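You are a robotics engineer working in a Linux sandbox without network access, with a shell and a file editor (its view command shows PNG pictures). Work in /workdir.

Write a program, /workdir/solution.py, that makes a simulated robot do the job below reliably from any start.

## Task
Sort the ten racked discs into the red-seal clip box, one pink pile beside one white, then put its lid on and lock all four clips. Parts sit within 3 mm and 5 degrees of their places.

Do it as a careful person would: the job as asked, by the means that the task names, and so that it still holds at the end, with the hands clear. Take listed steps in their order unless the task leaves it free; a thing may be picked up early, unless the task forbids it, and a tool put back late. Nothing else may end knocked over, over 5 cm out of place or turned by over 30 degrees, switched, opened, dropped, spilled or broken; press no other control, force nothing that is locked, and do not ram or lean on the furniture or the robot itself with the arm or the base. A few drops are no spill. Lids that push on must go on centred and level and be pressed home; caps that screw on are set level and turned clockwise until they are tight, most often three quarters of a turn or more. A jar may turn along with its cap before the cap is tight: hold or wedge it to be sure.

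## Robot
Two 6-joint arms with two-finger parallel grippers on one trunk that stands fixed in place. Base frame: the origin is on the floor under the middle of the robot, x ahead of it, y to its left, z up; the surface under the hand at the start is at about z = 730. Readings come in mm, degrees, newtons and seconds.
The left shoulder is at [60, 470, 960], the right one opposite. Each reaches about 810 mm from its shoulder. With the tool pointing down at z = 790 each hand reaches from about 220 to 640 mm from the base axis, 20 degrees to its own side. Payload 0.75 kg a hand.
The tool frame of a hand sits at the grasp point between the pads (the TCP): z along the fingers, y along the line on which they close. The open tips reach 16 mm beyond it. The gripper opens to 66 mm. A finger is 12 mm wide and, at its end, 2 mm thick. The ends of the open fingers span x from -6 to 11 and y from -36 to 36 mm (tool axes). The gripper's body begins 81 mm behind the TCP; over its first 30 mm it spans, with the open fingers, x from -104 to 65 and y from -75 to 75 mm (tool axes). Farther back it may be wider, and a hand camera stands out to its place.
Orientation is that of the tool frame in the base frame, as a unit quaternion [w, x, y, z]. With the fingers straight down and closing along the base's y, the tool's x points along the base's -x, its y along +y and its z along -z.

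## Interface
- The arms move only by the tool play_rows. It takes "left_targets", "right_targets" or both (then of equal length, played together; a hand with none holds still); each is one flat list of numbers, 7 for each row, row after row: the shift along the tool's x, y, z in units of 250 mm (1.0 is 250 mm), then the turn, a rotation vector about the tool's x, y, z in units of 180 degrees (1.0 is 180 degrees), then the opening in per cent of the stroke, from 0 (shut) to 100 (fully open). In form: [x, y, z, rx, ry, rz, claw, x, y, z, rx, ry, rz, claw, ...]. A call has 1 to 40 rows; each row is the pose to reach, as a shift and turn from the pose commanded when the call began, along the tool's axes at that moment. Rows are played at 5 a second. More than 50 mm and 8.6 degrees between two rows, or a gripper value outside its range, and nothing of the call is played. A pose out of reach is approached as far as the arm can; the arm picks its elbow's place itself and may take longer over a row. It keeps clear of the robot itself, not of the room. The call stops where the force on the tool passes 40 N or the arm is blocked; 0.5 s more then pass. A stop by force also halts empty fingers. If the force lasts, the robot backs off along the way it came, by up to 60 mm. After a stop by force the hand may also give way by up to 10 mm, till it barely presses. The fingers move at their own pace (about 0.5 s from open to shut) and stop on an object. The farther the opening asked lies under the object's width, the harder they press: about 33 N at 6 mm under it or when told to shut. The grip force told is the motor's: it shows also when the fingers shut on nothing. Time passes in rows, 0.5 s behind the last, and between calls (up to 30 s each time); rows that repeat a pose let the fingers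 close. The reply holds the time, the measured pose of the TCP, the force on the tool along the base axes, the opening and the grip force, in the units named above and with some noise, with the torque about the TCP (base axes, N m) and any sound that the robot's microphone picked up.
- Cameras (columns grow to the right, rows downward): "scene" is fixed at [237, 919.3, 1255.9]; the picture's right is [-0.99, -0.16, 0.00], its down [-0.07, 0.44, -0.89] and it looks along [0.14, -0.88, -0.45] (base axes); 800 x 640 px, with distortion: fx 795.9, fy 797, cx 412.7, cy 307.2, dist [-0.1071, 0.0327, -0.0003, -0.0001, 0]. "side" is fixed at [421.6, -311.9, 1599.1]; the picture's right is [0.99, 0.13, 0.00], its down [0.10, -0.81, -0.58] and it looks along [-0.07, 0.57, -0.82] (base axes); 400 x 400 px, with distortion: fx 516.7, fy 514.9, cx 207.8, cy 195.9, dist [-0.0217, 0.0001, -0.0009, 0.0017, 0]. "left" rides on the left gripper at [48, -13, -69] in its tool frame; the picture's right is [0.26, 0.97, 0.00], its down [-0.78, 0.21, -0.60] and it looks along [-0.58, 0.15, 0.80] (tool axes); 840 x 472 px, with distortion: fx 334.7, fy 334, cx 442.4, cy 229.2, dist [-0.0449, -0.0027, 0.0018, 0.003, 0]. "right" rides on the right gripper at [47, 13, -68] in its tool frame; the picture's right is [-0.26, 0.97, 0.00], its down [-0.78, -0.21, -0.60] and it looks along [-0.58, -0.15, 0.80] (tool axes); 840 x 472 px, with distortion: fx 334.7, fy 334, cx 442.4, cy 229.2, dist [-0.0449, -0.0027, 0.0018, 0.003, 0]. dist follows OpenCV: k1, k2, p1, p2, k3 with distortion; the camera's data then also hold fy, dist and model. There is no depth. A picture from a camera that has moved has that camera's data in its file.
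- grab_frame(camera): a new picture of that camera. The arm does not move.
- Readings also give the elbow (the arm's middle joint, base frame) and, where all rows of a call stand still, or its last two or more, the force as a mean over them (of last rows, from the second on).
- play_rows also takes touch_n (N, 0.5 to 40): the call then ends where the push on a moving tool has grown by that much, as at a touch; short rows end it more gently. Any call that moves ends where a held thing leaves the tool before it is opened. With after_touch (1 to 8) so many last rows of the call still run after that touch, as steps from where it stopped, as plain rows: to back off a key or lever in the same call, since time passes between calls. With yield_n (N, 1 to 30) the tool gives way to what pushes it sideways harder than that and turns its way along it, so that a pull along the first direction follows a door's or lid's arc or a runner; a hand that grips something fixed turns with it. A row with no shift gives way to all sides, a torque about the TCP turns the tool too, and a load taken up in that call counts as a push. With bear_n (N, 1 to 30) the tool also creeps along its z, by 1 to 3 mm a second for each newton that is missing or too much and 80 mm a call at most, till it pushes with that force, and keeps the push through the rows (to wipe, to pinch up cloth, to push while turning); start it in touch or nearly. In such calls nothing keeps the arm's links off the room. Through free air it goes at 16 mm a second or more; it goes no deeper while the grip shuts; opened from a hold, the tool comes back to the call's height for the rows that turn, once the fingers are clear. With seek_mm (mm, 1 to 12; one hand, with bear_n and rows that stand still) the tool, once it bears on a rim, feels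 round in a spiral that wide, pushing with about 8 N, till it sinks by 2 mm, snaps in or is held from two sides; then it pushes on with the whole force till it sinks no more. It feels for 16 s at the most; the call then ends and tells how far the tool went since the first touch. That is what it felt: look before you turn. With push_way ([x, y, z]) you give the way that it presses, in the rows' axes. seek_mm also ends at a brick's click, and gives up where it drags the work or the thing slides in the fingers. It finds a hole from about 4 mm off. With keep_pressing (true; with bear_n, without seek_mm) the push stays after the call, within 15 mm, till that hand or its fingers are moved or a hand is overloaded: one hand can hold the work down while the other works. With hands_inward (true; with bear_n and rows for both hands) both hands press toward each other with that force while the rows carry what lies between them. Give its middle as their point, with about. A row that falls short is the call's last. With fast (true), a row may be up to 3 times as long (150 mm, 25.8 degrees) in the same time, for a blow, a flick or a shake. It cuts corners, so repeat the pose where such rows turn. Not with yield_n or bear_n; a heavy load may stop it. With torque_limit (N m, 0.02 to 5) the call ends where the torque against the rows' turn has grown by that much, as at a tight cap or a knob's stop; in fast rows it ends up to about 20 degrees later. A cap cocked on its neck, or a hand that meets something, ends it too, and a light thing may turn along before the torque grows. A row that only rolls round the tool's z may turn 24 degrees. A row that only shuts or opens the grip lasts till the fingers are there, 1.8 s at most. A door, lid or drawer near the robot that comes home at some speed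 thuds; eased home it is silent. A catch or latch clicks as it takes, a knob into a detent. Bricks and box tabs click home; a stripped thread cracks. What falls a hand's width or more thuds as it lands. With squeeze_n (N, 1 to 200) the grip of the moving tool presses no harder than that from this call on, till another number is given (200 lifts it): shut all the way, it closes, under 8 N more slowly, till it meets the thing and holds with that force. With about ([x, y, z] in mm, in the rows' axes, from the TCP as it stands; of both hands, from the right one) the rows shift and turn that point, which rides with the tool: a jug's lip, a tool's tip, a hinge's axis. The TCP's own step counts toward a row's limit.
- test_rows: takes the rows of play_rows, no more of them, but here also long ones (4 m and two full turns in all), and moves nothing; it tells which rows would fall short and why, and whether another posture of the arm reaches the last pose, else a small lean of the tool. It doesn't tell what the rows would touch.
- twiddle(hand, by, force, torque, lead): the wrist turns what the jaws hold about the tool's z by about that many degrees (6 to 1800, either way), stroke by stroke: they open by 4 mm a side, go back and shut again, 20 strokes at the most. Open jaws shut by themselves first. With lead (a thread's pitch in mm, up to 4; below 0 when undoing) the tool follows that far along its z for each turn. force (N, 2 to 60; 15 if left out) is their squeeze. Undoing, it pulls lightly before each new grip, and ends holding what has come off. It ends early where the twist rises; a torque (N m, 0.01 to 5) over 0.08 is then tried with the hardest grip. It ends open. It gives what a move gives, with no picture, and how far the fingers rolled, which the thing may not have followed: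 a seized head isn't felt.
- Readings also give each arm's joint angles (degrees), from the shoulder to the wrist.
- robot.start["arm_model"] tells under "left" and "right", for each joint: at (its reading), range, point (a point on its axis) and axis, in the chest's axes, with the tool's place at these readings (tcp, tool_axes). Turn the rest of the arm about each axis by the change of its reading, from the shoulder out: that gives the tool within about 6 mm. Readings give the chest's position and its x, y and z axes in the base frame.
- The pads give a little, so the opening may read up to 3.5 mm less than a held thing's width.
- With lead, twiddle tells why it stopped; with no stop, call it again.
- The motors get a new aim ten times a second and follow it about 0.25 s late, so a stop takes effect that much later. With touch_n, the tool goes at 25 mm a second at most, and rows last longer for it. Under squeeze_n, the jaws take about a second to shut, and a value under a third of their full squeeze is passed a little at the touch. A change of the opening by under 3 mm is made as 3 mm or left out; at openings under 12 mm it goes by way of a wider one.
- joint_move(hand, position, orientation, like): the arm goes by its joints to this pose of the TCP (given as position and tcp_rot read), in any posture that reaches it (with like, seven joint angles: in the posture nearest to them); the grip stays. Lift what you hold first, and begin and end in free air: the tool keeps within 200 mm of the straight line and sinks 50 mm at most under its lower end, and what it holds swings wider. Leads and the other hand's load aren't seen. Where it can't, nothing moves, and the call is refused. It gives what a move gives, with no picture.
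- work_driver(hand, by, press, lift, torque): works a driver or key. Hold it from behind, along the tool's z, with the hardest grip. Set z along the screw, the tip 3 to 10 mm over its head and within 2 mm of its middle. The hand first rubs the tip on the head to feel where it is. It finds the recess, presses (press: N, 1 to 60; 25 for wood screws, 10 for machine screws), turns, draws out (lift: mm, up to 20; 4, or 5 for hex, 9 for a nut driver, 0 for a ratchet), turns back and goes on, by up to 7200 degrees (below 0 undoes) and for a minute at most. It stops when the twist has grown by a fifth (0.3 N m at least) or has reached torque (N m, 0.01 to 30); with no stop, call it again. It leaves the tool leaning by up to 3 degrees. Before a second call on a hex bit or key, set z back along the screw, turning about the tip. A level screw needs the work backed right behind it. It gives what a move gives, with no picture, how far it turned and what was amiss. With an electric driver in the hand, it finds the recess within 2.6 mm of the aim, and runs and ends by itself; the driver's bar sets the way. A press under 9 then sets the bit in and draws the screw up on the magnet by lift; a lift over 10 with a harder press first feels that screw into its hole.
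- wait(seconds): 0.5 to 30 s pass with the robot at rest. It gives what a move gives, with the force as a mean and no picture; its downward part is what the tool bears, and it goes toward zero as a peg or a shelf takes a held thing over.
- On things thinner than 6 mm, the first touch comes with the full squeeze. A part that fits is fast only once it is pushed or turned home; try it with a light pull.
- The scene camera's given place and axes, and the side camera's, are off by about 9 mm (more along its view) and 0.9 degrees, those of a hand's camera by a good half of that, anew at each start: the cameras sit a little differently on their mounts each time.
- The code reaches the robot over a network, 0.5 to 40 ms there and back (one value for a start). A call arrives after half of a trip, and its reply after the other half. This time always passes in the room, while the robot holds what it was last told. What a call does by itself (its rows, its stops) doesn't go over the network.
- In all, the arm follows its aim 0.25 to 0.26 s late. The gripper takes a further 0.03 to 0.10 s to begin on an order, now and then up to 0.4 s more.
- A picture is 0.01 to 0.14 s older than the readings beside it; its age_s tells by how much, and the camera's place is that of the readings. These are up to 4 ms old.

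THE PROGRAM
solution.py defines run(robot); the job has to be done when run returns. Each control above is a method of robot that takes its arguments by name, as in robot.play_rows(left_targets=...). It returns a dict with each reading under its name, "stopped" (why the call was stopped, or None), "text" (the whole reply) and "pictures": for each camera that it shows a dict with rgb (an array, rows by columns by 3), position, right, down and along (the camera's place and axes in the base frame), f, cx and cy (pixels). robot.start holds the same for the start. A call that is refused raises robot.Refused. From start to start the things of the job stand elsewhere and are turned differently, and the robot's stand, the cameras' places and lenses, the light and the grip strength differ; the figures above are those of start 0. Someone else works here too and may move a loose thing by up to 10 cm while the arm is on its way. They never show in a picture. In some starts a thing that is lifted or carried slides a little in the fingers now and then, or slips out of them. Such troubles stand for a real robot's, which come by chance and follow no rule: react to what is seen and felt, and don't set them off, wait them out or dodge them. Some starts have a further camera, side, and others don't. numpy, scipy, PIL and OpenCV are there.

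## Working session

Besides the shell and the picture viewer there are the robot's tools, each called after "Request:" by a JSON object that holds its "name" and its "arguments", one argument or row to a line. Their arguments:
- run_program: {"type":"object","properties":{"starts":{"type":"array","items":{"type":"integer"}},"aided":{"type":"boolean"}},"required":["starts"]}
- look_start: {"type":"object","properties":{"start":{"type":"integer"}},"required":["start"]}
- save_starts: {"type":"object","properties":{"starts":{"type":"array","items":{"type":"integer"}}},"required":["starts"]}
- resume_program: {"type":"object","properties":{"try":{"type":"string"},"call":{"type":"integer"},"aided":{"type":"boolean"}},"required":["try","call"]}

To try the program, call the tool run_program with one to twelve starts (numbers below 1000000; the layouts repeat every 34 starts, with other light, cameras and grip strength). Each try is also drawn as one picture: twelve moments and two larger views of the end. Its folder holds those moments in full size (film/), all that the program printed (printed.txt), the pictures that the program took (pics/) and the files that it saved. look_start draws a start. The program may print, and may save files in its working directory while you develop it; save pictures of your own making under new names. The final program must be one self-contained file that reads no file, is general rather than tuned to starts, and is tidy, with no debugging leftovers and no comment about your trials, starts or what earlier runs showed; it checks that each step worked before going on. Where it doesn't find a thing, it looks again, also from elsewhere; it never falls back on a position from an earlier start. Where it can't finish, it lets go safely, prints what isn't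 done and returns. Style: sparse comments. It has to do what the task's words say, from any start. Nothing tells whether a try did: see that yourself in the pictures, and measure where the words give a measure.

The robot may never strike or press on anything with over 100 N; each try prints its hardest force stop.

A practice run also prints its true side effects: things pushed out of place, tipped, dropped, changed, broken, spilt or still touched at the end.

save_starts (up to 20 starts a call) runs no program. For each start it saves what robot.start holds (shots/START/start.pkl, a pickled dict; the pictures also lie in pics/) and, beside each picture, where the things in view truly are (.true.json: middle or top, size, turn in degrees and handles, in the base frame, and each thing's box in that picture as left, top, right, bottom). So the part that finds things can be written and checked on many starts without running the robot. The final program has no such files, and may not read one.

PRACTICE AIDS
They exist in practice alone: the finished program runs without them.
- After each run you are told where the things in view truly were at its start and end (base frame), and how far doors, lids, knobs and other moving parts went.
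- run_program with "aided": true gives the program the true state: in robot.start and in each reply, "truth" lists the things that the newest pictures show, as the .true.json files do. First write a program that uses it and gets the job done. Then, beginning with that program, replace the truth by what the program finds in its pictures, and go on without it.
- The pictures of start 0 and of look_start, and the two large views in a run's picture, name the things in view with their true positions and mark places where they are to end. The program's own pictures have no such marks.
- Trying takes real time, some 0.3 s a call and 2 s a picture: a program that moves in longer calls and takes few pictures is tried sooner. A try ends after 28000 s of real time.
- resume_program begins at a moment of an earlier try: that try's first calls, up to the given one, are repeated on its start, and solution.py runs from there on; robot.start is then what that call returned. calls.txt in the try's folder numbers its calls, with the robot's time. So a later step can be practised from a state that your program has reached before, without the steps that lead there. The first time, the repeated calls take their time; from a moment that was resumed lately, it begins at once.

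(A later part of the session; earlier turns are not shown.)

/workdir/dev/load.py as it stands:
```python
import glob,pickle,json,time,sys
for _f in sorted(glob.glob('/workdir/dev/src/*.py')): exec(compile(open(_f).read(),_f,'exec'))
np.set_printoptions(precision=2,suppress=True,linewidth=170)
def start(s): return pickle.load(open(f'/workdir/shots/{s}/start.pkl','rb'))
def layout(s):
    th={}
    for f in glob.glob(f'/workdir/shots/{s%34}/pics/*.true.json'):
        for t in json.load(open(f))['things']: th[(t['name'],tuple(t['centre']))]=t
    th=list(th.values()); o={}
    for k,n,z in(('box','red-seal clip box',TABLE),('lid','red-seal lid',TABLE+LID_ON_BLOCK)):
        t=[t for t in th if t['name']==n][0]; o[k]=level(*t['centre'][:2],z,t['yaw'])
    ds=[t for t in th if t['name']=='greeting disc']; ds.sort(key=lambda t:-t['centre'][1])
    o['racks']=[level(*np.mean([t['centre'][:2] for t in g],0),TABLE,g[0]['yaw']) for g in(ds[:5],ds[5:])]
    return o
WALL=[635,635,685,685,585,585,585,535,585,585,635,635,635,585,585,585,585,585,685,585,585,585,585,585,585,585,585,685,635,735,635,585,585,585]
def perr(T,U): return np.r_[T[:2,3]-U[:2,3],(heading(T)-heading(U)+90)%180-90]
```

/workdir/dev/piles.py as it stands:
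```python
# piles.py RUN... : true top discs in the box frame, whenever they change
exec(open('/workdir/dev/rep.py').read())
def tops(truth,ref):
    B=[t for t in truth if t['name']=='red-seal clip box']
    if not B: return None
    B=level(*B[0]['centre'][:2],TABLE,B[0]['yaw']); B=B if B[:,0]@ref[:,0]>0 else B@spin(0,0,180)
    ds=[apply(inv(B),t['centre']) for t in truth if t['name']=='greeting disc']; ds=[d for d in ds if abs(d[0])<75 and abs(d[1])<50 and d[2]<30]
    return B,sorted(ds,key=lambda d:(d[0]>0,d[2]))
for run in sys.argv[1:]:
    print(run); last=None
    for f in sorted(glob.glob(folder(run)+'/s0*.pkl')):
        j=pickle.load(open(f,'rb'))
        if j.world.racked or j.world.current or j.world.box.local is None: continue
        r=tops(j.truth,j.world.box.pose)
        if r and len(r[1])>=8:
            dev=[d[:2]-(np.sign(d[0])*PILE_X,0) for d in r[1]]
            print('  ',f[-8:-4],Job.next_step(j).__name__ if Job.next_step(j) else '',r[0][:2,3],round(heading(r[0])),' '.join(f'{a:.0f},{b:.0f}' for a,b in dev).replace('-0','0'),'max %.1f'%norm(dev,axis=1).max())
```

```bash
cd /workdir; cat dev/src/30_world.py
```

```text
# ------------------------------------------------------------------- world

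RESTING = np.array([1, 1, 0.01, 0.01, 0.01, 0.6])
SLIDING = {"disc": np.array([5, 0.2, 7, 0.3, 0, 0.3]), "lid": np.array([4, 4, 4, 4, 4, 3])}
FACE = np.vstack([circle(r, n) for r, n in ((8, 5), (16, 10), (23, 14), (29, 18))])


class Thing:
    """Something whose pose is tracked, relative to the base, to a tool or to another thing."""

    def __init__(self, kind):
        self.kind = kind
        self.parent = self.local = None
        self.height = TABLE + (LID_ON_BLOCK if kind == "lid" else 0)
        self.share = self.weakest = 0.0
        self.count = self.visible = self.misses = 0
        self.tracked = True
        self.slid = np.zeros(3)

    @property
    def pose(self):
        return self.local if self.parent is None else self.parent.pose @ self.local


class Disc:
    """One of the ten discs, with the colour seen on it so far."""

    def __init__(self, rack, slot):
        self.rack, self.slot, self.seat = rack, slot, shift(0, slot, DISC_IN_RACK)
        self.red = self.weight = 0.0

    def drawn(self, height):
        """Its pose when drawn this far out of the slot, rolled toward the rack's middle so that it cannot jam."""
        roll = np.sign(self.slot) * min(0.7 + 0.4 * height, 9)
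        return self.rack.pose @ shift(0, self.slot, RACK[2]) @ spin(roll, 0, 0) @ up(DISC_IN_RACK - RACK[2] + height)

    @property
    def colour(self):
        return "pink" if self.red > 0.1 * self.weight else "white"


class World:
    """A Kalman filter over the arms' errors, the cameras and the things."""

    def __init__(self, arms, scene):
        self.arms = arms
        self.racks = [Thing("rack"), Thing("rack")]
        self.box, self.lid = Thing("box"), Thing("lid")
        self.disc = Thing("disc")
        self.piles = {"pink": Thing("disc"), "white": Thing("disc")}
        self.wall = Thing("wall")
        self.wall.local, self.wall.tracked, self.wall_score = shift(530, 0, TABLE), False, 0
        self.loose = [*self.racks, self.box, self.lid]
        self.things = [*self.loose, self.disc, *self.piles.values(), self.wall]
        self.cameras = {name: Thing("camera") for name in (*SIDES, "scene")}
        self.racked = [Disc(rack, slot) for rack in self.racks for slot in SLOTS]
        self.current = None
        self.block_pose = None
        self.block, first = {}, 0
        for key in [*arms.values(), *self.cameras.values(), *self.things]:
            self.block[key] = slice(first, first + (len(ARM_DOUBT) if isinstance(key, Arm) else 6))
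            first = self.block[key].stop
        self.cover = np.zeros((first, first))
        for side, arm in arms.items():
            self.doubt(arm, ARM_DOUBT)
            self.place(self.cameras[side], arm.given_mount, np.zeros(6), arm)
        self.place(self.cameras["scene"], scene.given, (7, 7, 14, 0.8, 0.8, 0.8))

    def doubt(self, key, sigma):
        self.cover[self.block[key], self.block[key]] += np.diag(np.square(sigma))

    def place(self, thing, local, sigma=np.zeros(6), parent=None):
        thing.local, thing.parent = local, parent
        self.cover[self.block[thing]] = self.cover[:, self.block[thing]] = 0
        self.doubt(thing, sigma)

    def travelled(self, arm, angles):
        """The part of a joint's error that varies with posture is forgotten as the joint turns."""
        keep = np.exp(-abs(angles) / 25)
        fade = np.ones(len(self.cover))
        fade[self.block[arm]][15:] = keep
        self.cover *= np.outer(fade, fade)
        self.doubt(arm, np.r_[np.zeros(15), REST_DOUBT * np.sqrt(1 - keep ** 2)])
        arm.error[15:] *= keep

    def frame(self, key, state, known):
        """The pose of a tool or thing at this state, and its change with the state."""
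        if key not in known:
            block, slope = self.block[key], np.zeros((6, len(state)))
            if isinstance(key, Arm):
                T, slope[:, block] = key.locate(state[block])
            else:
                T, slope[:, block] = key.local @ twist(state[block]), np.eye(6)
                if key.parent is not None:
                    above, moves = self.frame(key.parent, state, known)
                    T, slope = above @ T, slope + adjoint(T) @ moves
            known[key] = T, slope
        return known[key]

    def predict(self, view):
        view.pose = self.cameras[view.name].pose

    def standing(self):
        """The discs outside the box whose places are known, with their poses."""
        found = [(d, d.rack.pose @ d.seat) for d in self.racked
                 if d.rack.local is not None and d is not self.current]
        return found + [(self.current, self.disc.pose)] if self.current else found

    def drop_disc(self):
        self.current = self.disc.parent = self.disc.local = None

    def hidden(self, eye, P, thing=None):
        hidden = np.zeros(len(P), bool)
        for _, T in self.standing():
            hidden |= behind_disc(T, eye, P)
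        if isinstance(self.lid.parent, Arm) and thing is not self.lid:
            hidden |= behind_lid(self.lid.pose, eye, P)
        return hidden

    def outline(self, view, thing):
        T, eye = thing.pose, view.pose[:3, 3]
        edges = OUTLINES[thing.kind](apply(inv(T), eye))
        P = apply(T, edges.points)
        hidden = self.hidden(eye, P, thing)
        if thing.parent in self.racks:
            hidden |= P[:, 2] < TABLE + RACK[2] + 3
        return edges.only(~hidden)

    def fit(self, view, things, guess=True):
        """Fits the state to a picture, and notes for each thing how well it agrees."""
        outlines = {thing: self.outline(view, thing) for thing in things}
        outlines = {thing: edges for thing, edges in outlines.items() if len(edges.points)}
        for thing in things:
            thing.share, thing.count, thing.visible = 0.0, 0, 0

        # Each outline may also be a little off in this picture alone.
        n = len(self.cover)
        slack = [0.15 + 0.001 * norm(thing.pose[:3, 3] - view.pose[:3, 3]) for thing in outlines]
        prior = block_diag(self.cover, np.diag(np.square(np.outer(slack, (1, 1, 2, 0.7, 0.7, 0.5)).ravel())))

        def matches(state, reach):
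            known, pairs = {}, []
            camera, slope = self.frame(self.cameras[view.name], state, known)
            for i, (thing, edges) in enumerate(outlines.items()):
                own = slice(n + 6 * i, n + 6 * i + 6)
                T, moves = self.frame(thing, state, known)
                match = Match(view, edges, inv(camera) @ T @ twist(state[own]), reach)
                J = match.by_camera @ slope + match.by_thing @ moves
                J[:, own] = match.by_thing
                pairs.append((match, J))
            return pairs

        zero = np.zeros(len(prior))
        if not outlines:
            return zero, self.cover
        state, spread = gamble(matches, prior, zero) if guess else (zero, 9)
        tries = [settle(matches, prior, state, spread)]
        for _ in range(3 if spread > 10 else 0):
            if agreement(tries[-1][2])[0] > 0.85:
                break
            again = gamble(matches, prior, tries[-1][0] * RNG.integers(2))[0]
            tries.append(settle(matches, prior, again, spread))
        state, cover, pairs = max(tries, key=lambda t: agreement(t[2])[1])
        for thing, (match, _) in zip(outlines, pairs):
            thing.count, thing.visible = int(match.good.sum()), int(match.visible.sum())
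            thing.share = thing.count / max(thing.visible, 1)
            thing.weakest = match.weakest(match.side)
            if thing.kind != "disc":
                # A thing that has slid along one of its sides still fits that side.
                thing.share = min(thing.share, 1.4 * match.weakest(match.side % 2))
        return state[:n], cover[:n, :n]

    def update(self, view, things=None):
        """Takes in a picture. Things that do not lie on its edges are left out; returns the others."""
        things = [t for t in things or self.things if t.local is not None and t.tracked]
        for thing in things:
            if thing.parent is None:
                self.doubt(thing, 0.12 * RESTING)
        while things:
            state, cover = self.fit(view, things)
            bad = [t for t in things if t.share < 0.55 and t.count]
            if not bad:
                self.accept(state, cover)
                break
            things.remove(min(bad, key=lambda t: t.share))
        self.predict(view)
        return [t for t in things if t.count >= (10 if t.kind == "disc" else 16)]

    def accept(self, state, cover):
        self.cover = (cover + cover.T) / 2
        for key, block in self.block.items():
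            if isinstance(key, Arm):
                key.error += state[block]
            elif key.local is not None:
                key.local = key.local @ twist(state[block])

    def read_colours(self, view, seen):
        eye, grey = view.pose[:3, 3], np.median(view.channels["red"][::4, ::4])
        for disc, T in self.standing():
            if (self.disc if disc is self.current else disc.rack) not in seen:
                continue
            P = apply(T, FACE)
            keep = view.shows(view.pixels(P)) & ~self.hidden(eye, P) & (P[:, 2] > TABLE + RACK[2] + 6)
            if keep.sum() >= 6 and view.breadth(T) > 9:
                weight = keep.mean() * min(view.breadth(T), 40)
                disc.red += weight * np.clip(view.median("red", P[keep]) - grey, -0.05, 0.25)
                disc.weight += weight

    def follow_slide(self, view, thing):
        """Seeks a held thing that may have slid in the fingers. Returns whether it was found."""
        before = self.cover.copy()
        self.doubt(thing, SLIDING[thing.kind])
        state, cover = self.fit(view, [thing])
        found = thing.share > 0.78 and thing.count >= 15
        if thing is self.disc:
            # The box's rim can pass for the edge of a disc that sits higher, but a disc only slides downward.
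            move = thing.pose[:3, :3] @ state[self.block[thing]][:3]
            found = found and norm(move) > 3.5 and move[2] < 0
        self.cover = before
        if found:
            self.accept(state, cover)
        return found

    def find(self, view, thing, near=None, height=None):
        """Looks for a thing all over the table, or near a pose. Returns whether it was found."""
        before, best = (thing.local, self.cover.copy(), thing.count, thing.visible), None
        for T in candidates(view, thing.kind, height or thing.height, near):
            if before[0] is not None and T[:, 0] @ before[0][:, 0] < 0:
                T = T @ spin(0, 0, 180)
            if any(overlap(thing.kind, T, t) for t in self.loose if t is not thing):
                continue
            self.place(thing, T, (60, 60, 0.3, 0.1, 0.1, 20))
            state, cover = self.fit(view, [thing], guess=False)
            enough = thing.count >= 66
            if thing.kind == "rack":
                enough = thing.count >= 52 and thing.weakest > 0.55 and self.shows_discs(view, thing, state, near is None)
            if enough and thing.share > 0.7 and (best is None or thing.count * thing.share > best[0]):
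                best = (thing.count * thing.share, T, state, cover, thing.count, thing.visible)
        if best is None:
            thing.local, self.cover, thing.count, thing.visible = before
            return False
        _, thing.local, state, cover, thing.count, thing.visible = best
        thing.height = height or thing.height
        for disc in self.racked:
            if disc.rack is thing and near is None:
                disc.red = disc.weight = 0.0
        self.accept(state, cover)
        self.predict(view)
        return True

    def shows_discs(self, view, rack, state, needed):
        """Whether the rack's discs stand out from its wood at this state. A wooden floor has none."""
        camera, T = (self.frame(key, state, {})[0] for key in (self.cameras[view.name], rack))
        T = view.pose @ inv(camera) @ T
        discs = [T @ disc.seat for disc in self.racked if disc.rack is rack]
        top = view.median("wood", apply(T, grid((-36, 36), range(-85, 86, 10), (RACK[2],))))
        faces = [view.median("wood", apply(D, FACE[FACE[:, 2] > -5])) for D in discs if view.breadth(D) > 5]
        faces = [face for face in faces if face is not None]
        return top is not None and len(faces) >= needed * min(2, len(discs)) and all(face < 0.75 * top for face in faces)

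    def find_wall(self, view):
        """Takes the wall's place from this picture if it shows there better than in any before."""
        score, T = table_edge(view, self.lid.pose)
        if score > max(self.wall_score, 4):
            # The wall shares the errors of the lid, beside which it was seen.
            wall, lid, A = self.block[self.wall], self.block[self.lid], adjoint(inv(self.lid.pose) @ T)
            self.cover[wall] = A @ self.cover[lid]
            self.cover[:, wall] = self.cover[:, lid] @ A.T
            self.wall.local, self.wall_score = T, score


def overlap(kind, T, other):
    """Whether a thing at T would lie well inside another."""
    if other.local is None or other.parent is not None or not other.tracked:
        return False
    size = {"rack": RACK[:2], "box": BOX[:2], "lid": LID}
    inner = grid((-0.7, -0.35, 0, 0.35, 0.7), (-0.7, 0, 0.7), (0,)) * (*size[kind], 1)
    return bool((abs(apply(inv(other.pose) @ T, inner)[:, :2]) < size[other.kind] - 5).all(1).any())


def candidates(view, kind, height, near=None, count=6):
    """The poses at which a thing's rectangle best fits the picture as laid out on the table."""
    cell = 2.0
    middle, half = ((430, 110), 235) if near is None else (near[:2, 3], 125)
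    axis = (np.arange(2 * half + 1) - half) * cell
    gx, gy = np.meshgrid(axis, axis)
    channel, heights, size = {"rack": ("wood", (0, RACK[2]), RACK[:2]), "box": ("light", (57.5,), (77, 49.5)),
                              "lid": ("red", (0,), (76.6, 49.3))}[kind]
    layers = []
    for z in heights:
        uv = view.pixels(np.stack([gx + middle[0], gy + middle[1], 0 * gx + height + z], -1))
        layer = cv2.GaussianBlur(sample(view.channels[channel], uv), (0, 0), 0.7)
        layers.append(np.where(view.shows(uv), layer / view.floor[channel], np.nan).astype(np.float32))
    peaks = []
    for yaw in range(0, 180, 3):
        R = about("z", yaw)[:2, :2]
        warp = np.c_[R, half - R @ (half, half)]
        maps = [cv2.warpAffine(m, warp, m.shape, flags=cv2.INTER_LINEAR | cv2.WARP_INVERSE_MAP,
                               borderValue=np.nan) for m in layers]
        eye = R.T @ (view.pose[:2, 3] - middle)
        score = 0
        for k, sign in itertools.product((0, 1), (1, -1)):
            if kind == "rack":
                low, high = (np.roll(m, 2 * sign, 1 - k) - np.roll(m, -2 * sign, 1 - k) for m in maps)
                edge = np.where((eye[k] - (gx, gy)[k]) * sign > 0, low, high) / 6
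            else:
                edge = (maps[0] - np.maximum(np.roll(maps[0], 3, 1 - k), np.roll(maps[0], -3, 1 - k))) / 2
            edge = np.nan_to_num(np.clip(edge, -0.3, 1))
            length = int(2 * (size[1 - k] - 8) / cell) | 1
            line = cv2.blur(edge, (1, length) if k == 0 else (length, 1))
            line = cv2.dilate(line, np.ones((1, 3) if k == 0 else (3, 1)))
            score = score + np.roll(line, -sign * round(size[k] / cell), 1 - k)
        for _ in range(3):
            row, col = np.unravel_index(score.argmax(), score.shape)
            peaks.append((score[row, col], *(R @ (axis[col], axis[row]) + middle), yaw))
            score[max(row - 12, 0):row + 13, max(col - 12, 0):col + 13] = -9
    kept = []
    for _, x, y, yaw in sorted(peaks, reverse=True):
        again = any(np.hypot(x - a, y - b) < 20 and abs((yaw - c + 90) % 180 - 90) < 20 for a, b, c in kept)
        if 180 < x < 720 and not again and len(kept) < count:
            kept.append((x, y, yaw))
    poses = [level(x, y, height, yaw) for x, y, yaw in kept]
    # The edge of a disc can pass for the end of its rack.
    return poses + [T @ shift(0, y, 0) for T in poses[:2] for y in (-18, 18) if kind == "rack"]


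def table_edge(view, lid):
    """How clearly the grey table meets the lighter, warmer wall behind the lid, and the frame of that edge."""
    xs, found = np.arange(42, 240, 2.0), []
    P = grid(xs, np.arange(-380, 381, 8.0), (0,))
    for yaw in np.arange(-3, 3.1, 0.5):
        T = level(*lid[:2, 3], TABLE, yaw)
        uv = view.pixels(apply(T, P)).reshape(len(xs), -1, 2)
        clear = view.shows(uv) & ~behind_lid(lid, view.pose[:3, 3], apply(T, P)).reshape(len(xs), -1)
        tint = sample(view.channels["light"], uv) + 5 * sample(view.channels["wood"], uv)
        score = (np.clip(tint[4:] - tint[:-4], -0.4, 0.4) * clear[4:] * clear[:-4]).sum(1)
        score = np.convolve(score, np.ones(3) / 3, "same")
        found.append((score.max(), T @ shift(xs[2 + score.argmax()], 0, 0)))
    return max(found, key=lambda edge: edge[0])


def flap_haze(view, lid, k, wall):
    """How much lighter than the table it is where flap k would stand out; None if the picture cannot tell."""
    F = lid @ spin(0, 0, 90 * k) @ shift(HINGE[k % 2], 0, 1)
    eye = apply(inv(F), view.pose[:3, 3])
    P = grid((7, 10, 13, 26, 29, 32), np.linspace(-0.7, 0.7, 11) * FLAP_HALF[k % 2], (0,))
    rays = apply(F, P) - view.pose[:3, 3]
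    behind = (view.pose[0, 3] + rays[:, 0] / rays[:, 2] * (TABLE - view.pose[2, 3])).reshape(6, 11)
    uv = view.pixels(apply(F, P)).reshape(6, 11, 2)
    light, wood = (sample(view.channels[name], uv) for name in ("light", "wood"))
    usable = (view.shows(uv) & (behind > TABLE_EDGE) & (behind < wall[0, 3] - 15)).all(0)
    usable &= (np.ptp(wood, axis=0) < 0.1) & (np.ptp(light[3:], axis=0) < 0.15)
    if eye[0] > 0.15 * eye[2] or usable.sum() < 5:
        return None
    return np.median((light[:3].min(0) - light[3:].mean(0))[usable])
```

```bash
cd /workdir; cat dev/aid.py dev/clipaid.py dev/full.py; cat dev/rep.py; cat dev/sub.py
```

```text
import re,pickle,time,sys,types,os,traceback
np.set_printoptions(precision=1,suppress=True,linewidth=200)
_m=types.ModuleType('sol'); sys.modules['sol']=_m
def _register():
    for _n,_c in list(globals().items()):
        if isinstance(_c,type) and _c.__module__ in(__name__,'sol','builtins') and _n in('Arm','World','Thing','Disc','Job','Dbg','E','View','Trouble'):
            _c.__module__='sol'; setattr(_m,_n,_c)
_log=open('log.txt','w',buffering=1)
def log(*a): print(*a,file=_log)
def truth(rep):
    t=rep.get('truth',[]); return t['things'] if isinstance(t,dict) else t
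class Proxy:
    def __init__(s,r,n=0): s._r=r; s.n=n; s.t=0; s.pic=0; s.reply=r.start; s.things=[]; s.known={re.sub(r'[-\d.]+','',l)[:25] for l in r.start['text'].split('\n')}
    def __getattr__(s,k):
        a=getattr(s._r,k)
        if k in('start','Refused'): return a
        def call(*x,**kw):
            s.n+=1; rep=a(*x,**kw); s.reply=rep; s.t=rep.get("time_s",s.t)
            if k=='grab_frame': s.things=truth(rep); s.pic+=1
            extra=[l[:200] for l in rep['text'].split('\n') if 'heard' in l or 'out of reach' in l or re.sub(r'[-\d.]+','',l)[:25] not in s.known]
            s.known|={re.sub(r'[-\d.]+','',l)[:25] for l in extra}
            if extra or rep['stopped']: log(f'   #{s.n}',k,rep['stopped'],extra)
            return rep
        return call
def mark(view,world,name,seen=()):
    im=(255*(np.clip(view.rgb[:,:,::-1],0,255)/255.)**.7).astype(np.uint8).copy()
    for t in world.things:
        if t.local is None or not t.tracked: continue
        uv=view.pixels(apply(t.pose,world.outline(view,t).points))
        for p in uv[view.shows(uv)] if len(uv) else ():
            if abs(p).max()<2000: cv2.circle(im,(int(p[0]*16),int(p[1]*16)),12,(0,255,0) if t in seen else (0,0,255),-1,cv2.LINE_AA,4)
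    cv2.imwrite(name+'.jpg',im,[1,88])
def terr(T,t): return np.r_[T[:2,3]-t['centre'][:2],(heading(T)-t['yaw']+90)%180-90]
class Done(Exception): pass
class Dbg(Job):
    def lid_misfit(s):
        m=super().lid_misfit(); log('  misfit',np.round(m,1),untwist(inv(s.world.box.pose)@s.world.lid.pose),[(t['centre'],t['yaw'],t['tilt']) for t in s.robot.things if t['name'].startswith('red-seal')]); return m
    most=7; stop_at=None
    def names(s):
        w=s.world; return {w.racks[0]:'r0',w.racks[1]:'r1',w.box:'box',w.lid:'lid',w.disc:'disc',w.piles['pink']:'P',w.piles['white']:'W',w.wall:'wall'}
    def save(s,name):
        r=s.robot; s.robot=None; v=s.__dict__.pop('view',None); s.pic=r.pic; s.truth=r.things; _register(); pickle.dump(s,open(name+'.pkl','wb')); s.robot=r; s.view=v
    def look(s,arm,*a,**k):
        s.save(f'l{s.robot.n+1:04d}')
        s.ln=s.robot.n+1; b=arm.pose; t=time.process_time(); seen=super().look(arm,*a,**k); t=time.process_time()-t; s.report(arm,b,seen,t); return seen
    def watch_disc(s):
        w=s.world; n=s.robot.n+1; th=s.robot.things; b=w.disc.local.copy(); pic=Job.picture; vs=[]
        def p(name): vs.append(pic(s,name)); return vs[-1]
        s.picture=p; super().watch_disc(); del s.picture
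        if not vs: return
        mark(vs[0],w,f'w{n:04d}',[t for t in w.things if t.share>.55]); s.robot.things=th
        log(f'  scene#{n}',' '.join(f'{s.names()[x]}:{x.count}/{x.visible}' for x in [*w.loose,w.disc]),'slide',w.disc.local[:3,3]-b[:3,3])
    def report(s,arm,b,seen,t):
        w=s.world; n=s.ln; mark(s.view,w,f'v{n:04d}',seen); N=s.names()
        o=f'  #{n} {arm.side[0]} t{t:.1f} o{arm.opening:.1f} corr{arm.pose[:3,3]-b[:3,3]} '+' '.join(f"{'' if x in seen else '!'}{N[x]}:{x.count}/{x.visible}" for x in w.things if x.local is not None and x.tracked and (x.visible>=10 or x in seen))
        for x,nm in((w.box,'red-seal clip box'),(w.lid,'red-seal lid')):
            for tr in s.robot.things:
                if tr['name']==nm and x.local is not None and x in seen: o+=f' E{N[x]}{terr(x.pose,tr)}'
        if isinstance(w.disc.parent,Arm): o+=f' held{untwist(w.disc.local)[:4]}'
        B=s.true_box()
        if isinstance(w.disc.parent,Arm) and B is not None and norm(w.disc.pose[:2,3]-B[:2,3])<100:
            e=(inv(w.box.pose)@w.disc.pose)[:3,3]; ds=[apply(inv(B),t['centre']) for t in s.robot.things if t['name']=='greeting disc']
            if ds: o+=f' inbox{e} err{e-min(ds,key=lambda d:norm(d-e))}'
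        if w.disc.parent is w.box and B is not None:
            e=w.disc.local[:3,3]; ds=[(apply(inv(B),t['centre']),t['tilt']) for t in s.robot.things if t['name']=='greeting disc' and 3<t['tilt']<177 and t['centre'][2]<765]
            o+=f' LEAN{e} slope{np.degrees(np.arccos(abs(w.disc.pose[2,1]))):.0f} finger{apply(inv(w.box.pose)@arm.pose,TIP)[1]:.1f} true'+' '.join(f'{p}T{t}' for p,t in ds)
        if isinstance(w.lid.parent,Arm): o+=f' heldlid{w.lid.local[:3,3]} tilt{np.degrees(w.lid.pose[2,:2])}'
        log(o)
    def next_step(s):
        f=super().next_step()
        if f is None: return None
        if f.__name__==s.stop_at: s.save(f's{s.robot.n:04d}'); log('stop',s.robot.n); raise Done()
        def step():
            r=s.robot; s.save(f's{r.n:04d}')
            w=s.world
            log(f'== #{r.n} {f.__name__} t={r.t:.0f} wall={w.wall.pose[0,3]:.0f},{w.wall.pose[1,3]:.0f},{heading(w.wall.pose):.1f},s{w.wall_score:.0f}',' '.join(f'{d.red/max(d.weight,1):.2f}' for d in w.racked+[w.current]*bool(w.current)))
            try: f()
            except Trouble as e:
                log('TROUBLE',e); s.nt=getattr(s,'nt',0)+1
                if s.nt>=s.most: raise Done()
                raise
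            s.after(f.__name__)
        return step
    def true_box(s):
        B=[t for t in s.robot.things if t['name']=='red-seal clip box']
        if not B or s.world.box.local is None: return None
        B=level(*B[0]['centre'][:2],TABLE,B[0]['yaw'])
        return B@spin(0,0,180) if B[:,0]@s.world.box.pose[:,0]<0 else B
    def plan_lay(s,arm,colour,held):
        b=super().plan_lay(arm,colour,held)
        if s.world.disc.parent is arm: log('  plan',colour,b)
        return b
    def after(s,name):
        w=s.world; B=s.true_box()
        if name=='lay_disc' and B is not None:
            ds=[(apply(inv(B),t['centre']),t['tilt']) for t in s.robot.things if t['name']=='greeting disc']
            log('  true piles',' '.join(f'{p}'+('' if t in(0,180) else f'T{t}') for p,t in sorted(ds,key=lambda d:(d[0][0]>0,d[0][2])) if abs(p[0])<75 and abs(p[1])<50))
        if name=='lay_disc': log('  est piles',[p.local[:2,3] for p in w.piles.values() if p.local is not None],'ASTRAY'*len(s.astray))
def revive(robot,path):
    _register(); j=pickle.load(open(path,'rb')); j.robot=Proxy(robot,int(path[-8:-4])); return j
def guarded(f):
    try: f()
    except Done: pass
    except Exception: log(traceback.format_exc()); print(traceback.format_exc()[-900:])
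def flaps(j): return ' '.join(f"{t['name'][8:11]}{t['now']:.1f}" for t in j.robot.things if 'dot' in t['name'])
def state(j,arm,k,what):
    rep=j.robot.last
    v=j.picture(arm.side); mark(v,j.world,f'v{j.robot.n:04d}'); w=j.world
    F=inv(w.lid.pose@spin(0,0,90*k)@shift(HINGE[k%2],0,0))@arm.pose
    tips=sorted((apply(F,TIP+s*arm.opening/2*Y) for s in(1,-1)),key=lambda p:p[0])
    log(f'  #{j.robot.n}',what,f"o{arm.opening:.1f} g{rep[arm.side+'_grasp_force']:.0f} f{arm.force@(w.lid.pose@spin(0,0,90*k))[:3,:3]} in{tips[0][::2]} out{tips[1][::2]} roll{np.degrees(np.arcsin(-F[0,2])):.1f}",flaps(j),[(t['centre'],t['tilt']) for t in j.robot.things if t['name'].startswith('red-seal')])


def run(robot):
    guarded(Dbg(Proxy(robot)).work)
import os,tempfile
exec(open('/workdir/dev/load.py').read())
_d=os.getcwd(); os.chdir(tempfile.mkdtemp()); exec(open('/workdir/dev/aid.py').read()); os.chdir(_d); E=type('E',(Dbg,),{}); _register()
class Replay:
    def __init__(s,run,j): s.files=sorted((f for f in glob.glob(run+'/pics/*.png') if '/000_' not in f),key=lambda f:int(f.split('/')[-1].split('_')[0])); s.pic=j.pic; s.n=0; s.things=j.truth
    def grab_frame(s,camera):
        f=s.files[s.pic]; s.pic+=1; assert camera in f,f
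        p=json.load(open(f[:-3]+'json')); p['rgb']=cv2.imread(f)[:,:,::-1]; s.file=f
        return {'pictures':{camera:p}}
def folder(run): return glob.glob(f'/workdir/runs/{run}' if '_' in str(run) else f'/workdir/runs/{run:03d}_*')[0]
def at(run,n):
    run=folder(run); j=pickle.load(open(f'{run}/l{n:04d}.pkl','rb')); j.robot=Replay(run,j)
    side=j.robot.files[j.pic].split('_')[-1][:-4]
    return j,j.arms.get(side)
def step(run,n): return pickle.load(open(f'{folder(run)}/s{n:04d}.pkl','rb'))
def looks(run): return [int(f[-8:-4]) for f in sorted(glob.glob(f'{folder(run)}/l[0-9]*.pkl'))]
def sub(p,*pairs):
    import glob
    p=glob.glob('/workdir/dev/src/'+p+'*')[0] if p[0].isdigit() else '/workdir/dev/'+p
    s=open(p).read()
    for a,b in pairs:
        assert a in s,(p,a)
        s=s.replace(a,b)
    open(p,'w').write(s)
def between(p,a,b,new):
    import glob
    p=glob.glob('/workdir/dev/src/'+p+'*')[0] if p[0].isdigit() else '/workdir/dev/'+p
    s=open(p).read(); i=s.index(a); j=s.index(b,i) if b else len(s)
    open(p,'w').write(s[:i]+new+s[j:])
```

```bash
cd /workdir; cat dev/t_lays.py; cat dev/t_fin.py; cat dev/t_jolt2.py; ls runs 2>/dev/null | tail -5; ls
```

```text
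import re,sys,glob,numpy as np
np.set_printoptions(precision=1,suppress=True,linewidth=170)
def vec(s): return np.array([float(x) for x in s.split()])
def lays(*gl):
    out=[]
    for d in sorted(sum((glob.glob('/workdir/runs/'+g) for g in gl),[])):
        txt=open(d+'/log.txt').read(); prev={1:np.zeros((0,3)),-1:np.zeros((0,3))}; cnt={1:0,-1:0}
        for blk in re.split(r'\n(?=== )',txt):
            if 'lay_disc' not in blk.split('\n')[0] or 'true piles' not in blk: continue
            ls=blk.split('\n'); ib=[l for l in ls if 'inbox' in l and 'err' in l]
            if not ib: continue
            l=ib[-1]; e=vec(re.search(r'inbox\[([^\]]+)',l)[1]); err=vec(re.search(r' err\[([^\]]+)',l)[1]); held=vec(re.search(r'held\[([^\]]+)',l)[1])
            P=np.array([vec(m) for m in re.findall(r'\[([^\]]+)\]',[x for x in ls if 'true piles' in x][0])]).reshape(-1,3)
            s=int(np.sign(e[0])); cnt[s]+=1; now={k:P[np.sign(P[:,0])==k] for k in (1,-1)}
            plan=(re.findall(r'plan \w+ .*\((-?\d+), (\d+), (\d+)\)',blk) or [(0,99,0)])[-1]
            lean=[(vec(m[1]),float(m[2]),float(m[3])) for m in re.finditer(r'LEAN\[([^\]]+)\] slope(\S+) finger(\S+)',blk)]
            if len(now[s])==cnt[s]:
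                new=now[s][-1]; n=cnt[s]-1
                moved=(now[s][n-1]-prev[s][n-1])[:2]*(s,1) if n and len(prev[s])==n else np.full(2,np.nan)
                out.append(dict(run=d.split('/')[-1],at=blk.split()[1],side=l.split()[1],n=n,e=e*(s,1,1),err=err*(s,1,1),held=held,new=new[:2]*(s,1)-(35.8,0),moved=moved,plan=tuple(map(int,plan)),lean=lean,
                  below=now[s][n-1][:2]*(s,1)-(35.8,0) if n else np.full(2,np.nan)))
            for k in now:
                if len(now[k])==cnt[k]: prev[k]=now[k]
    return out
if __name__=='__main__':
    R=lays(*sys.argv[1:]); print(len(R)); g=lambda k:np.array([r[k] for r in R])
    err,new,mv,held=g('err'),g('new'),g('moved'),g('held')
    print('err',err.mean(0),err.std(0),'new',new.mean(0),new.std(0),'>2.5',(np.linalg.norm(new,axis=1)>2.5).sum(),'moved',np.nanmean(mv,0),np.nanstd(mv,0),'>2:',(np.linalg.norm(mv,axis=1)>2).sum())
    for name,v,edges in (('errz',err[:,2],(-9,-2,-1,0,1,2,9)),('errx',err[:,0],(-9,-1.5,-.5,.5,1.5,9)),('heldz',held[:,2],(0,30,32,33,34,35,37,50)),('n',g('n'),range(7)),('tilt',g('plan')[:,1],(0,8,16,24,32,50))):
        for a,b in zip(edges,edges[1:]):
            m=(v>=a)&(v<b)
            if m.any(): print(name,a,b,m.sum(),'errz %.1f'%err[m,2].mean(),'new',new[m].mean(0),new[m].std(0),'moved',np.nanmean(mv[m],0),'>2:',(np.linalg.norm(mv[m],axis=1)>2).sum())
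exec(open('/workdir/dev/rep.py').read())
exec(open('/workdir/dev/piles.py').read().split('for run in')[0].split('\n',2)[2])
# end state of each whole run: deviation from place, and from own pile's mean
rows=[]
for d in sorted(glob.glob('/workdir/runs/06[0-4]_*')):
    fs=sorted(glob.glob(d+'/s0*.pkl')); res=[]
    for f in fs:
        try: j=pickle.load(open(f,'rb'))
        except Exception as e: continue
        if j.world.racked or j.world.current or j.world.box.local is None: continue
        r=tops(j.truth,j.world.box.pose)
        if r and len(r[1])>=8:
            P=np.array([p[:2] for p in r[1]]); s=np.sign(P[:,0]); dev=P-np.c_[s*35.8,0*s]
            rel=np.vstack([P[s==k]-P[s==k].mean(0) for k in (1,-1)])
            res.append((norm(dev,axis=1).max(),norm(rel,axis=1).max()))
    if res: rows.append((*res[0],*np.median(res[-2:],0))); print(d.split('/')[-1],np.round(rows[-1],1),end=' | ')
R=np.array(rows); print('\n',len(R),'>3:',(R>3).mean(0).round(2),'>4',(R>4).mean(0).round(2),'>6',(R>6).mean(0).round(2))
exec(open('/workdir/dev/t_jolt.py').read().split('for d in sorted')[0])
def st(T):
    B=[t for t in T if t['name']=='red-seal clip box']
    return level(*B[0]['centre'][:2],0,B[0]['yaw']) if B else None
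for d in sorted(sum((glob.glob('/workdir/runs/'+g) for g in sys.argv[1:]),[])):
    txt=open(d+'/log.txt').read(); steps=[(m[1],m[2],m.start()) for m in re.finditer(r'== #(\d+) (\w+)',txt)]; out=[]; prev=None
    for (n,name,i),(m,_,k) in zip(steps,steps[1:]):
        if name not in('lay_lid','pick_lid','lock_clip'): continue
        a,b=(pickle.load(open(f'{d}/s{int(i):04d}.pkl','rb')) for i in (n,m))
        A,B=st(a.truth),st(b.truth)
        if A is not None and len(piles(a.truth,A))==10: prev=A,piles(a.truth,A)
        o={'lay_lid':'L%d'%(txt[i:k].count('misfit')),'pick_lid':'p','lock_clip':'c'}[name]+'!'*('TROUBLE' in txt[i:k])
        if prev and B is not None and len(piles(b.truth,B))==10:
            if (inv(prev[0])@B)[0,0]<0: B=B@spin(0,0,180)
            sl=norm((prev[1]-piles(b.truth,B))[:,:2],axis=1).max(); g=gap(prev[0],B)
            if sl>2.3 or g[1]>3: o+='[%.0fmm %.0fd s%.1f]'%(*g,sl)
        out.append(o)
    print(d[-12:],' '.join(out),flush=True)
082_start111
083_start111
084_start111
085_start113
086_start113
dev
log.txt
pics
runs
shots
solution.py
start0
```

```bash
cd /workdir; cat dev/src/*.py > solution.py; timeout 500 python3 dev/smoke.py 3 2>&1 | tail -5; grep -h LEAN runs/064_start131/log.txt | head -20
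```

```text
3 calls 417 t=462 cpu=6 {'pink': 6, 'white': 4} True [] []
  #60 l t0.1 o27.7 corr[ 0.1 -0.1  0.1] r1:20/25 !box:11/14 disc:38/44 LEAN[-34.9  -0.4   9.6] slope9 finger0.7 true[-36.    0.7   7. ]T6
  #99 l t0.1 o27.7 corr[-0.1  0.5 -0.3] r1:17/27 !box:12/18 disc:38/44 W:27/28 LEAN[-35.    1.2  10.5] slope9 finger2.8 true[-36.1   1.7   8. ]T175
  #101 l t0.1 o27.7 corr[0.  0.  0.2] r1:19/26 !box:11/15 disc:37/44 W:27/27 LEAN[-35.    0.1  10.1] slope8 finger0.9 true[-36.    0.7   7. ]T176
  #141 l t0.1 o27.7 corr[-0.3 -0.3  0.1] r0:48/49 box:24/33 disc:46/46 W:10/10 Ebox[-3.7  3.   0.8] LEAN[36.4  0.  10.3] slope13 finger0.5 true[36.   1.3 11. ]T12
  #175 l t0.1 o27.7 corr[-0.3 -0.  -0.2] r0:49/50 box:24/34 disc:46/46 P:22/27 !W:9/10 Ebox[-3.6  3.1  0.8] LEAN[36.3 -0.2 11.1] slope12 finger-1.0 true[36.   1.3 12. ]T12
  #213 l t0.1 o27.7 corr[-0.   0.1 -0.2] r0:48/49 box:22/30 disc:47/48 P:21/26 W:10/10 Ebox[-3.6  3.3  0.7] LEAN[36.3  1.6 11.1] slope11 finger-0.5 true[35.9  2.3 12. ]T10
  #215 l t0.1 o27.7 corr[-0.1 -0.   0.1] r0:49/50 box:19/26 disc:47/47 P:23/28 !W:9/10 Ebox[-3.6  3.3  0.8] LEAN[36.2  0.4 10.3] slope9 finger-3.2 true[36.   1.3 10. ]T8
  #273 l t0.1 o27.7 corr[ 0.5  0.5 -0.2] !r1:8/27 !box:12/20 disc:45/45 P:25/25 W:24/27 LEAN[-36.2  -0.8  11.5] slope11 finger0.0 true[-36.    0.7  13. ]T12
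  #275 l t0.1 o27.7 corr[-0.1  0.2 -0.1] !r1:11/27 !box:15/22 disc:44/45 P:22/26 W:20/26 LEAN[-36.7   0.5  10.9] slope11 finger2.9 true[-36.1   1.7  12. ]T11
  #333 l t0.1 o27.7 corr[-0.2  0.1 -0.3] r0:49/50 box:33/41 disc:46/47 P:26/26 !W:8/10 Ebox[-5.6  1.6  0.1] LEAN[36.2 -0.8 13.2] slope11 finger1.1 true[36.   0.3 14. ]T169
  #335 l t0.1 o27.7 corr[-0.2 -0.   0.2] r0:48/48 box:31/44 disc:47/48 !P:14/26 W:16/16 Ebox[-5.6  1.9  0.2] LEAN[36.3  0.8 12.3] slope10 finger4.1 true[36.   1.3 12. ]T171
  #337 l t0.1 o27.7 corr[ 0. -0. -0.] r0:49/49 box:27/39 disc:46/46 P:23/27 !W:6/11 Ebox[-5.8  1.1  0.1] LEAN[36.7 -0.  11.5] slope7 finger2.2 true[37.   1.3 11. ]T173
  #393 l t0.1 o27.7 corr[-0. -0.  0.] r0:48/50 box:34/44 disc:48/48 P:23/28 !W:9/11 Ebox[-6.   1.3  0.1] LEAN[36.3  1.1 13.8] slope10 finger0.3 true[35.9  2.3 14. ]T170
  #395 l t0.1 o27.7 corr[-0.1 -0.   0. ] r0:51/52 box:34/40 disc:47/47 P:30/31 !W:8/10 Ebox[-6.1  1.4  0.2] LEAN[36.4  0.2 13.2] slope9 finger-1.6 true[36.   1.3 13. ]T171
  #453 l t0.1 o27.7 corr[-0.1 -0.7  0.2] r0:51/51 box:33/46 disc:35/45 P:17/30 !W:8/10 Ebox[-5.9 -0.6  0.2] LEAN[34.4  0.9 14.7] slope6 finger-0.4 true
  #455 l t0.1 o27.7 corr[-0.  -0.1  0.1] r0:43/52 box:25/43 !lid:8/10 disc:38/47 P:18/31 !W:6/11 Ebox[-5.9 -0.3  0.4] LEAN[34.6  0.8 13.8] slope5 finger-3.7 true
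  #457 l t0.1 o27.7 corr[-0.2  0.1  0.1] r0:51/53 box:26/39 !lid:10/11 disc:41/47 P:20/32 !W:6/12 Ebox[-6.  -0.   0.5] LEAN[34.8  0.5 13.4] slope5 finger-6.5 true
  #517 l t0.2 o27.7 corr[ 0.   0.4 -0.4] !r1:17/36 box:18/27 disc:45/45 P:23/23 W:20/27 Ebox[-5.6  1.8  0.6] LEAN[-36.7  -0.9  15.2] slope16 finger2.1 true[-37.   -0.3  17. ]T16
  #519 l t0.1 o27.7 corr[-0.2  0.1  0. ] !r1:17/36 box:18/27 disc:45/45 P:24/24 W:23/28 Ebox[-5.9  2.   0.6] LEAN[-37.1  -0.7  15.2] slope16 finger2.5 true[-37.   -0.3  17. ]T16
  #521 l t0.1 o27.7 corr[-0.1  0.1  0. ] !r1:20/38 box:18/28 disc:45/45 P:24/24 W:22/28 Ebox[-6.1  2.1  0.6] LEAN[-37.3  -0.8  15.3] slope16 finger2.5 true[-37.   -0.3  17. ]T16
```

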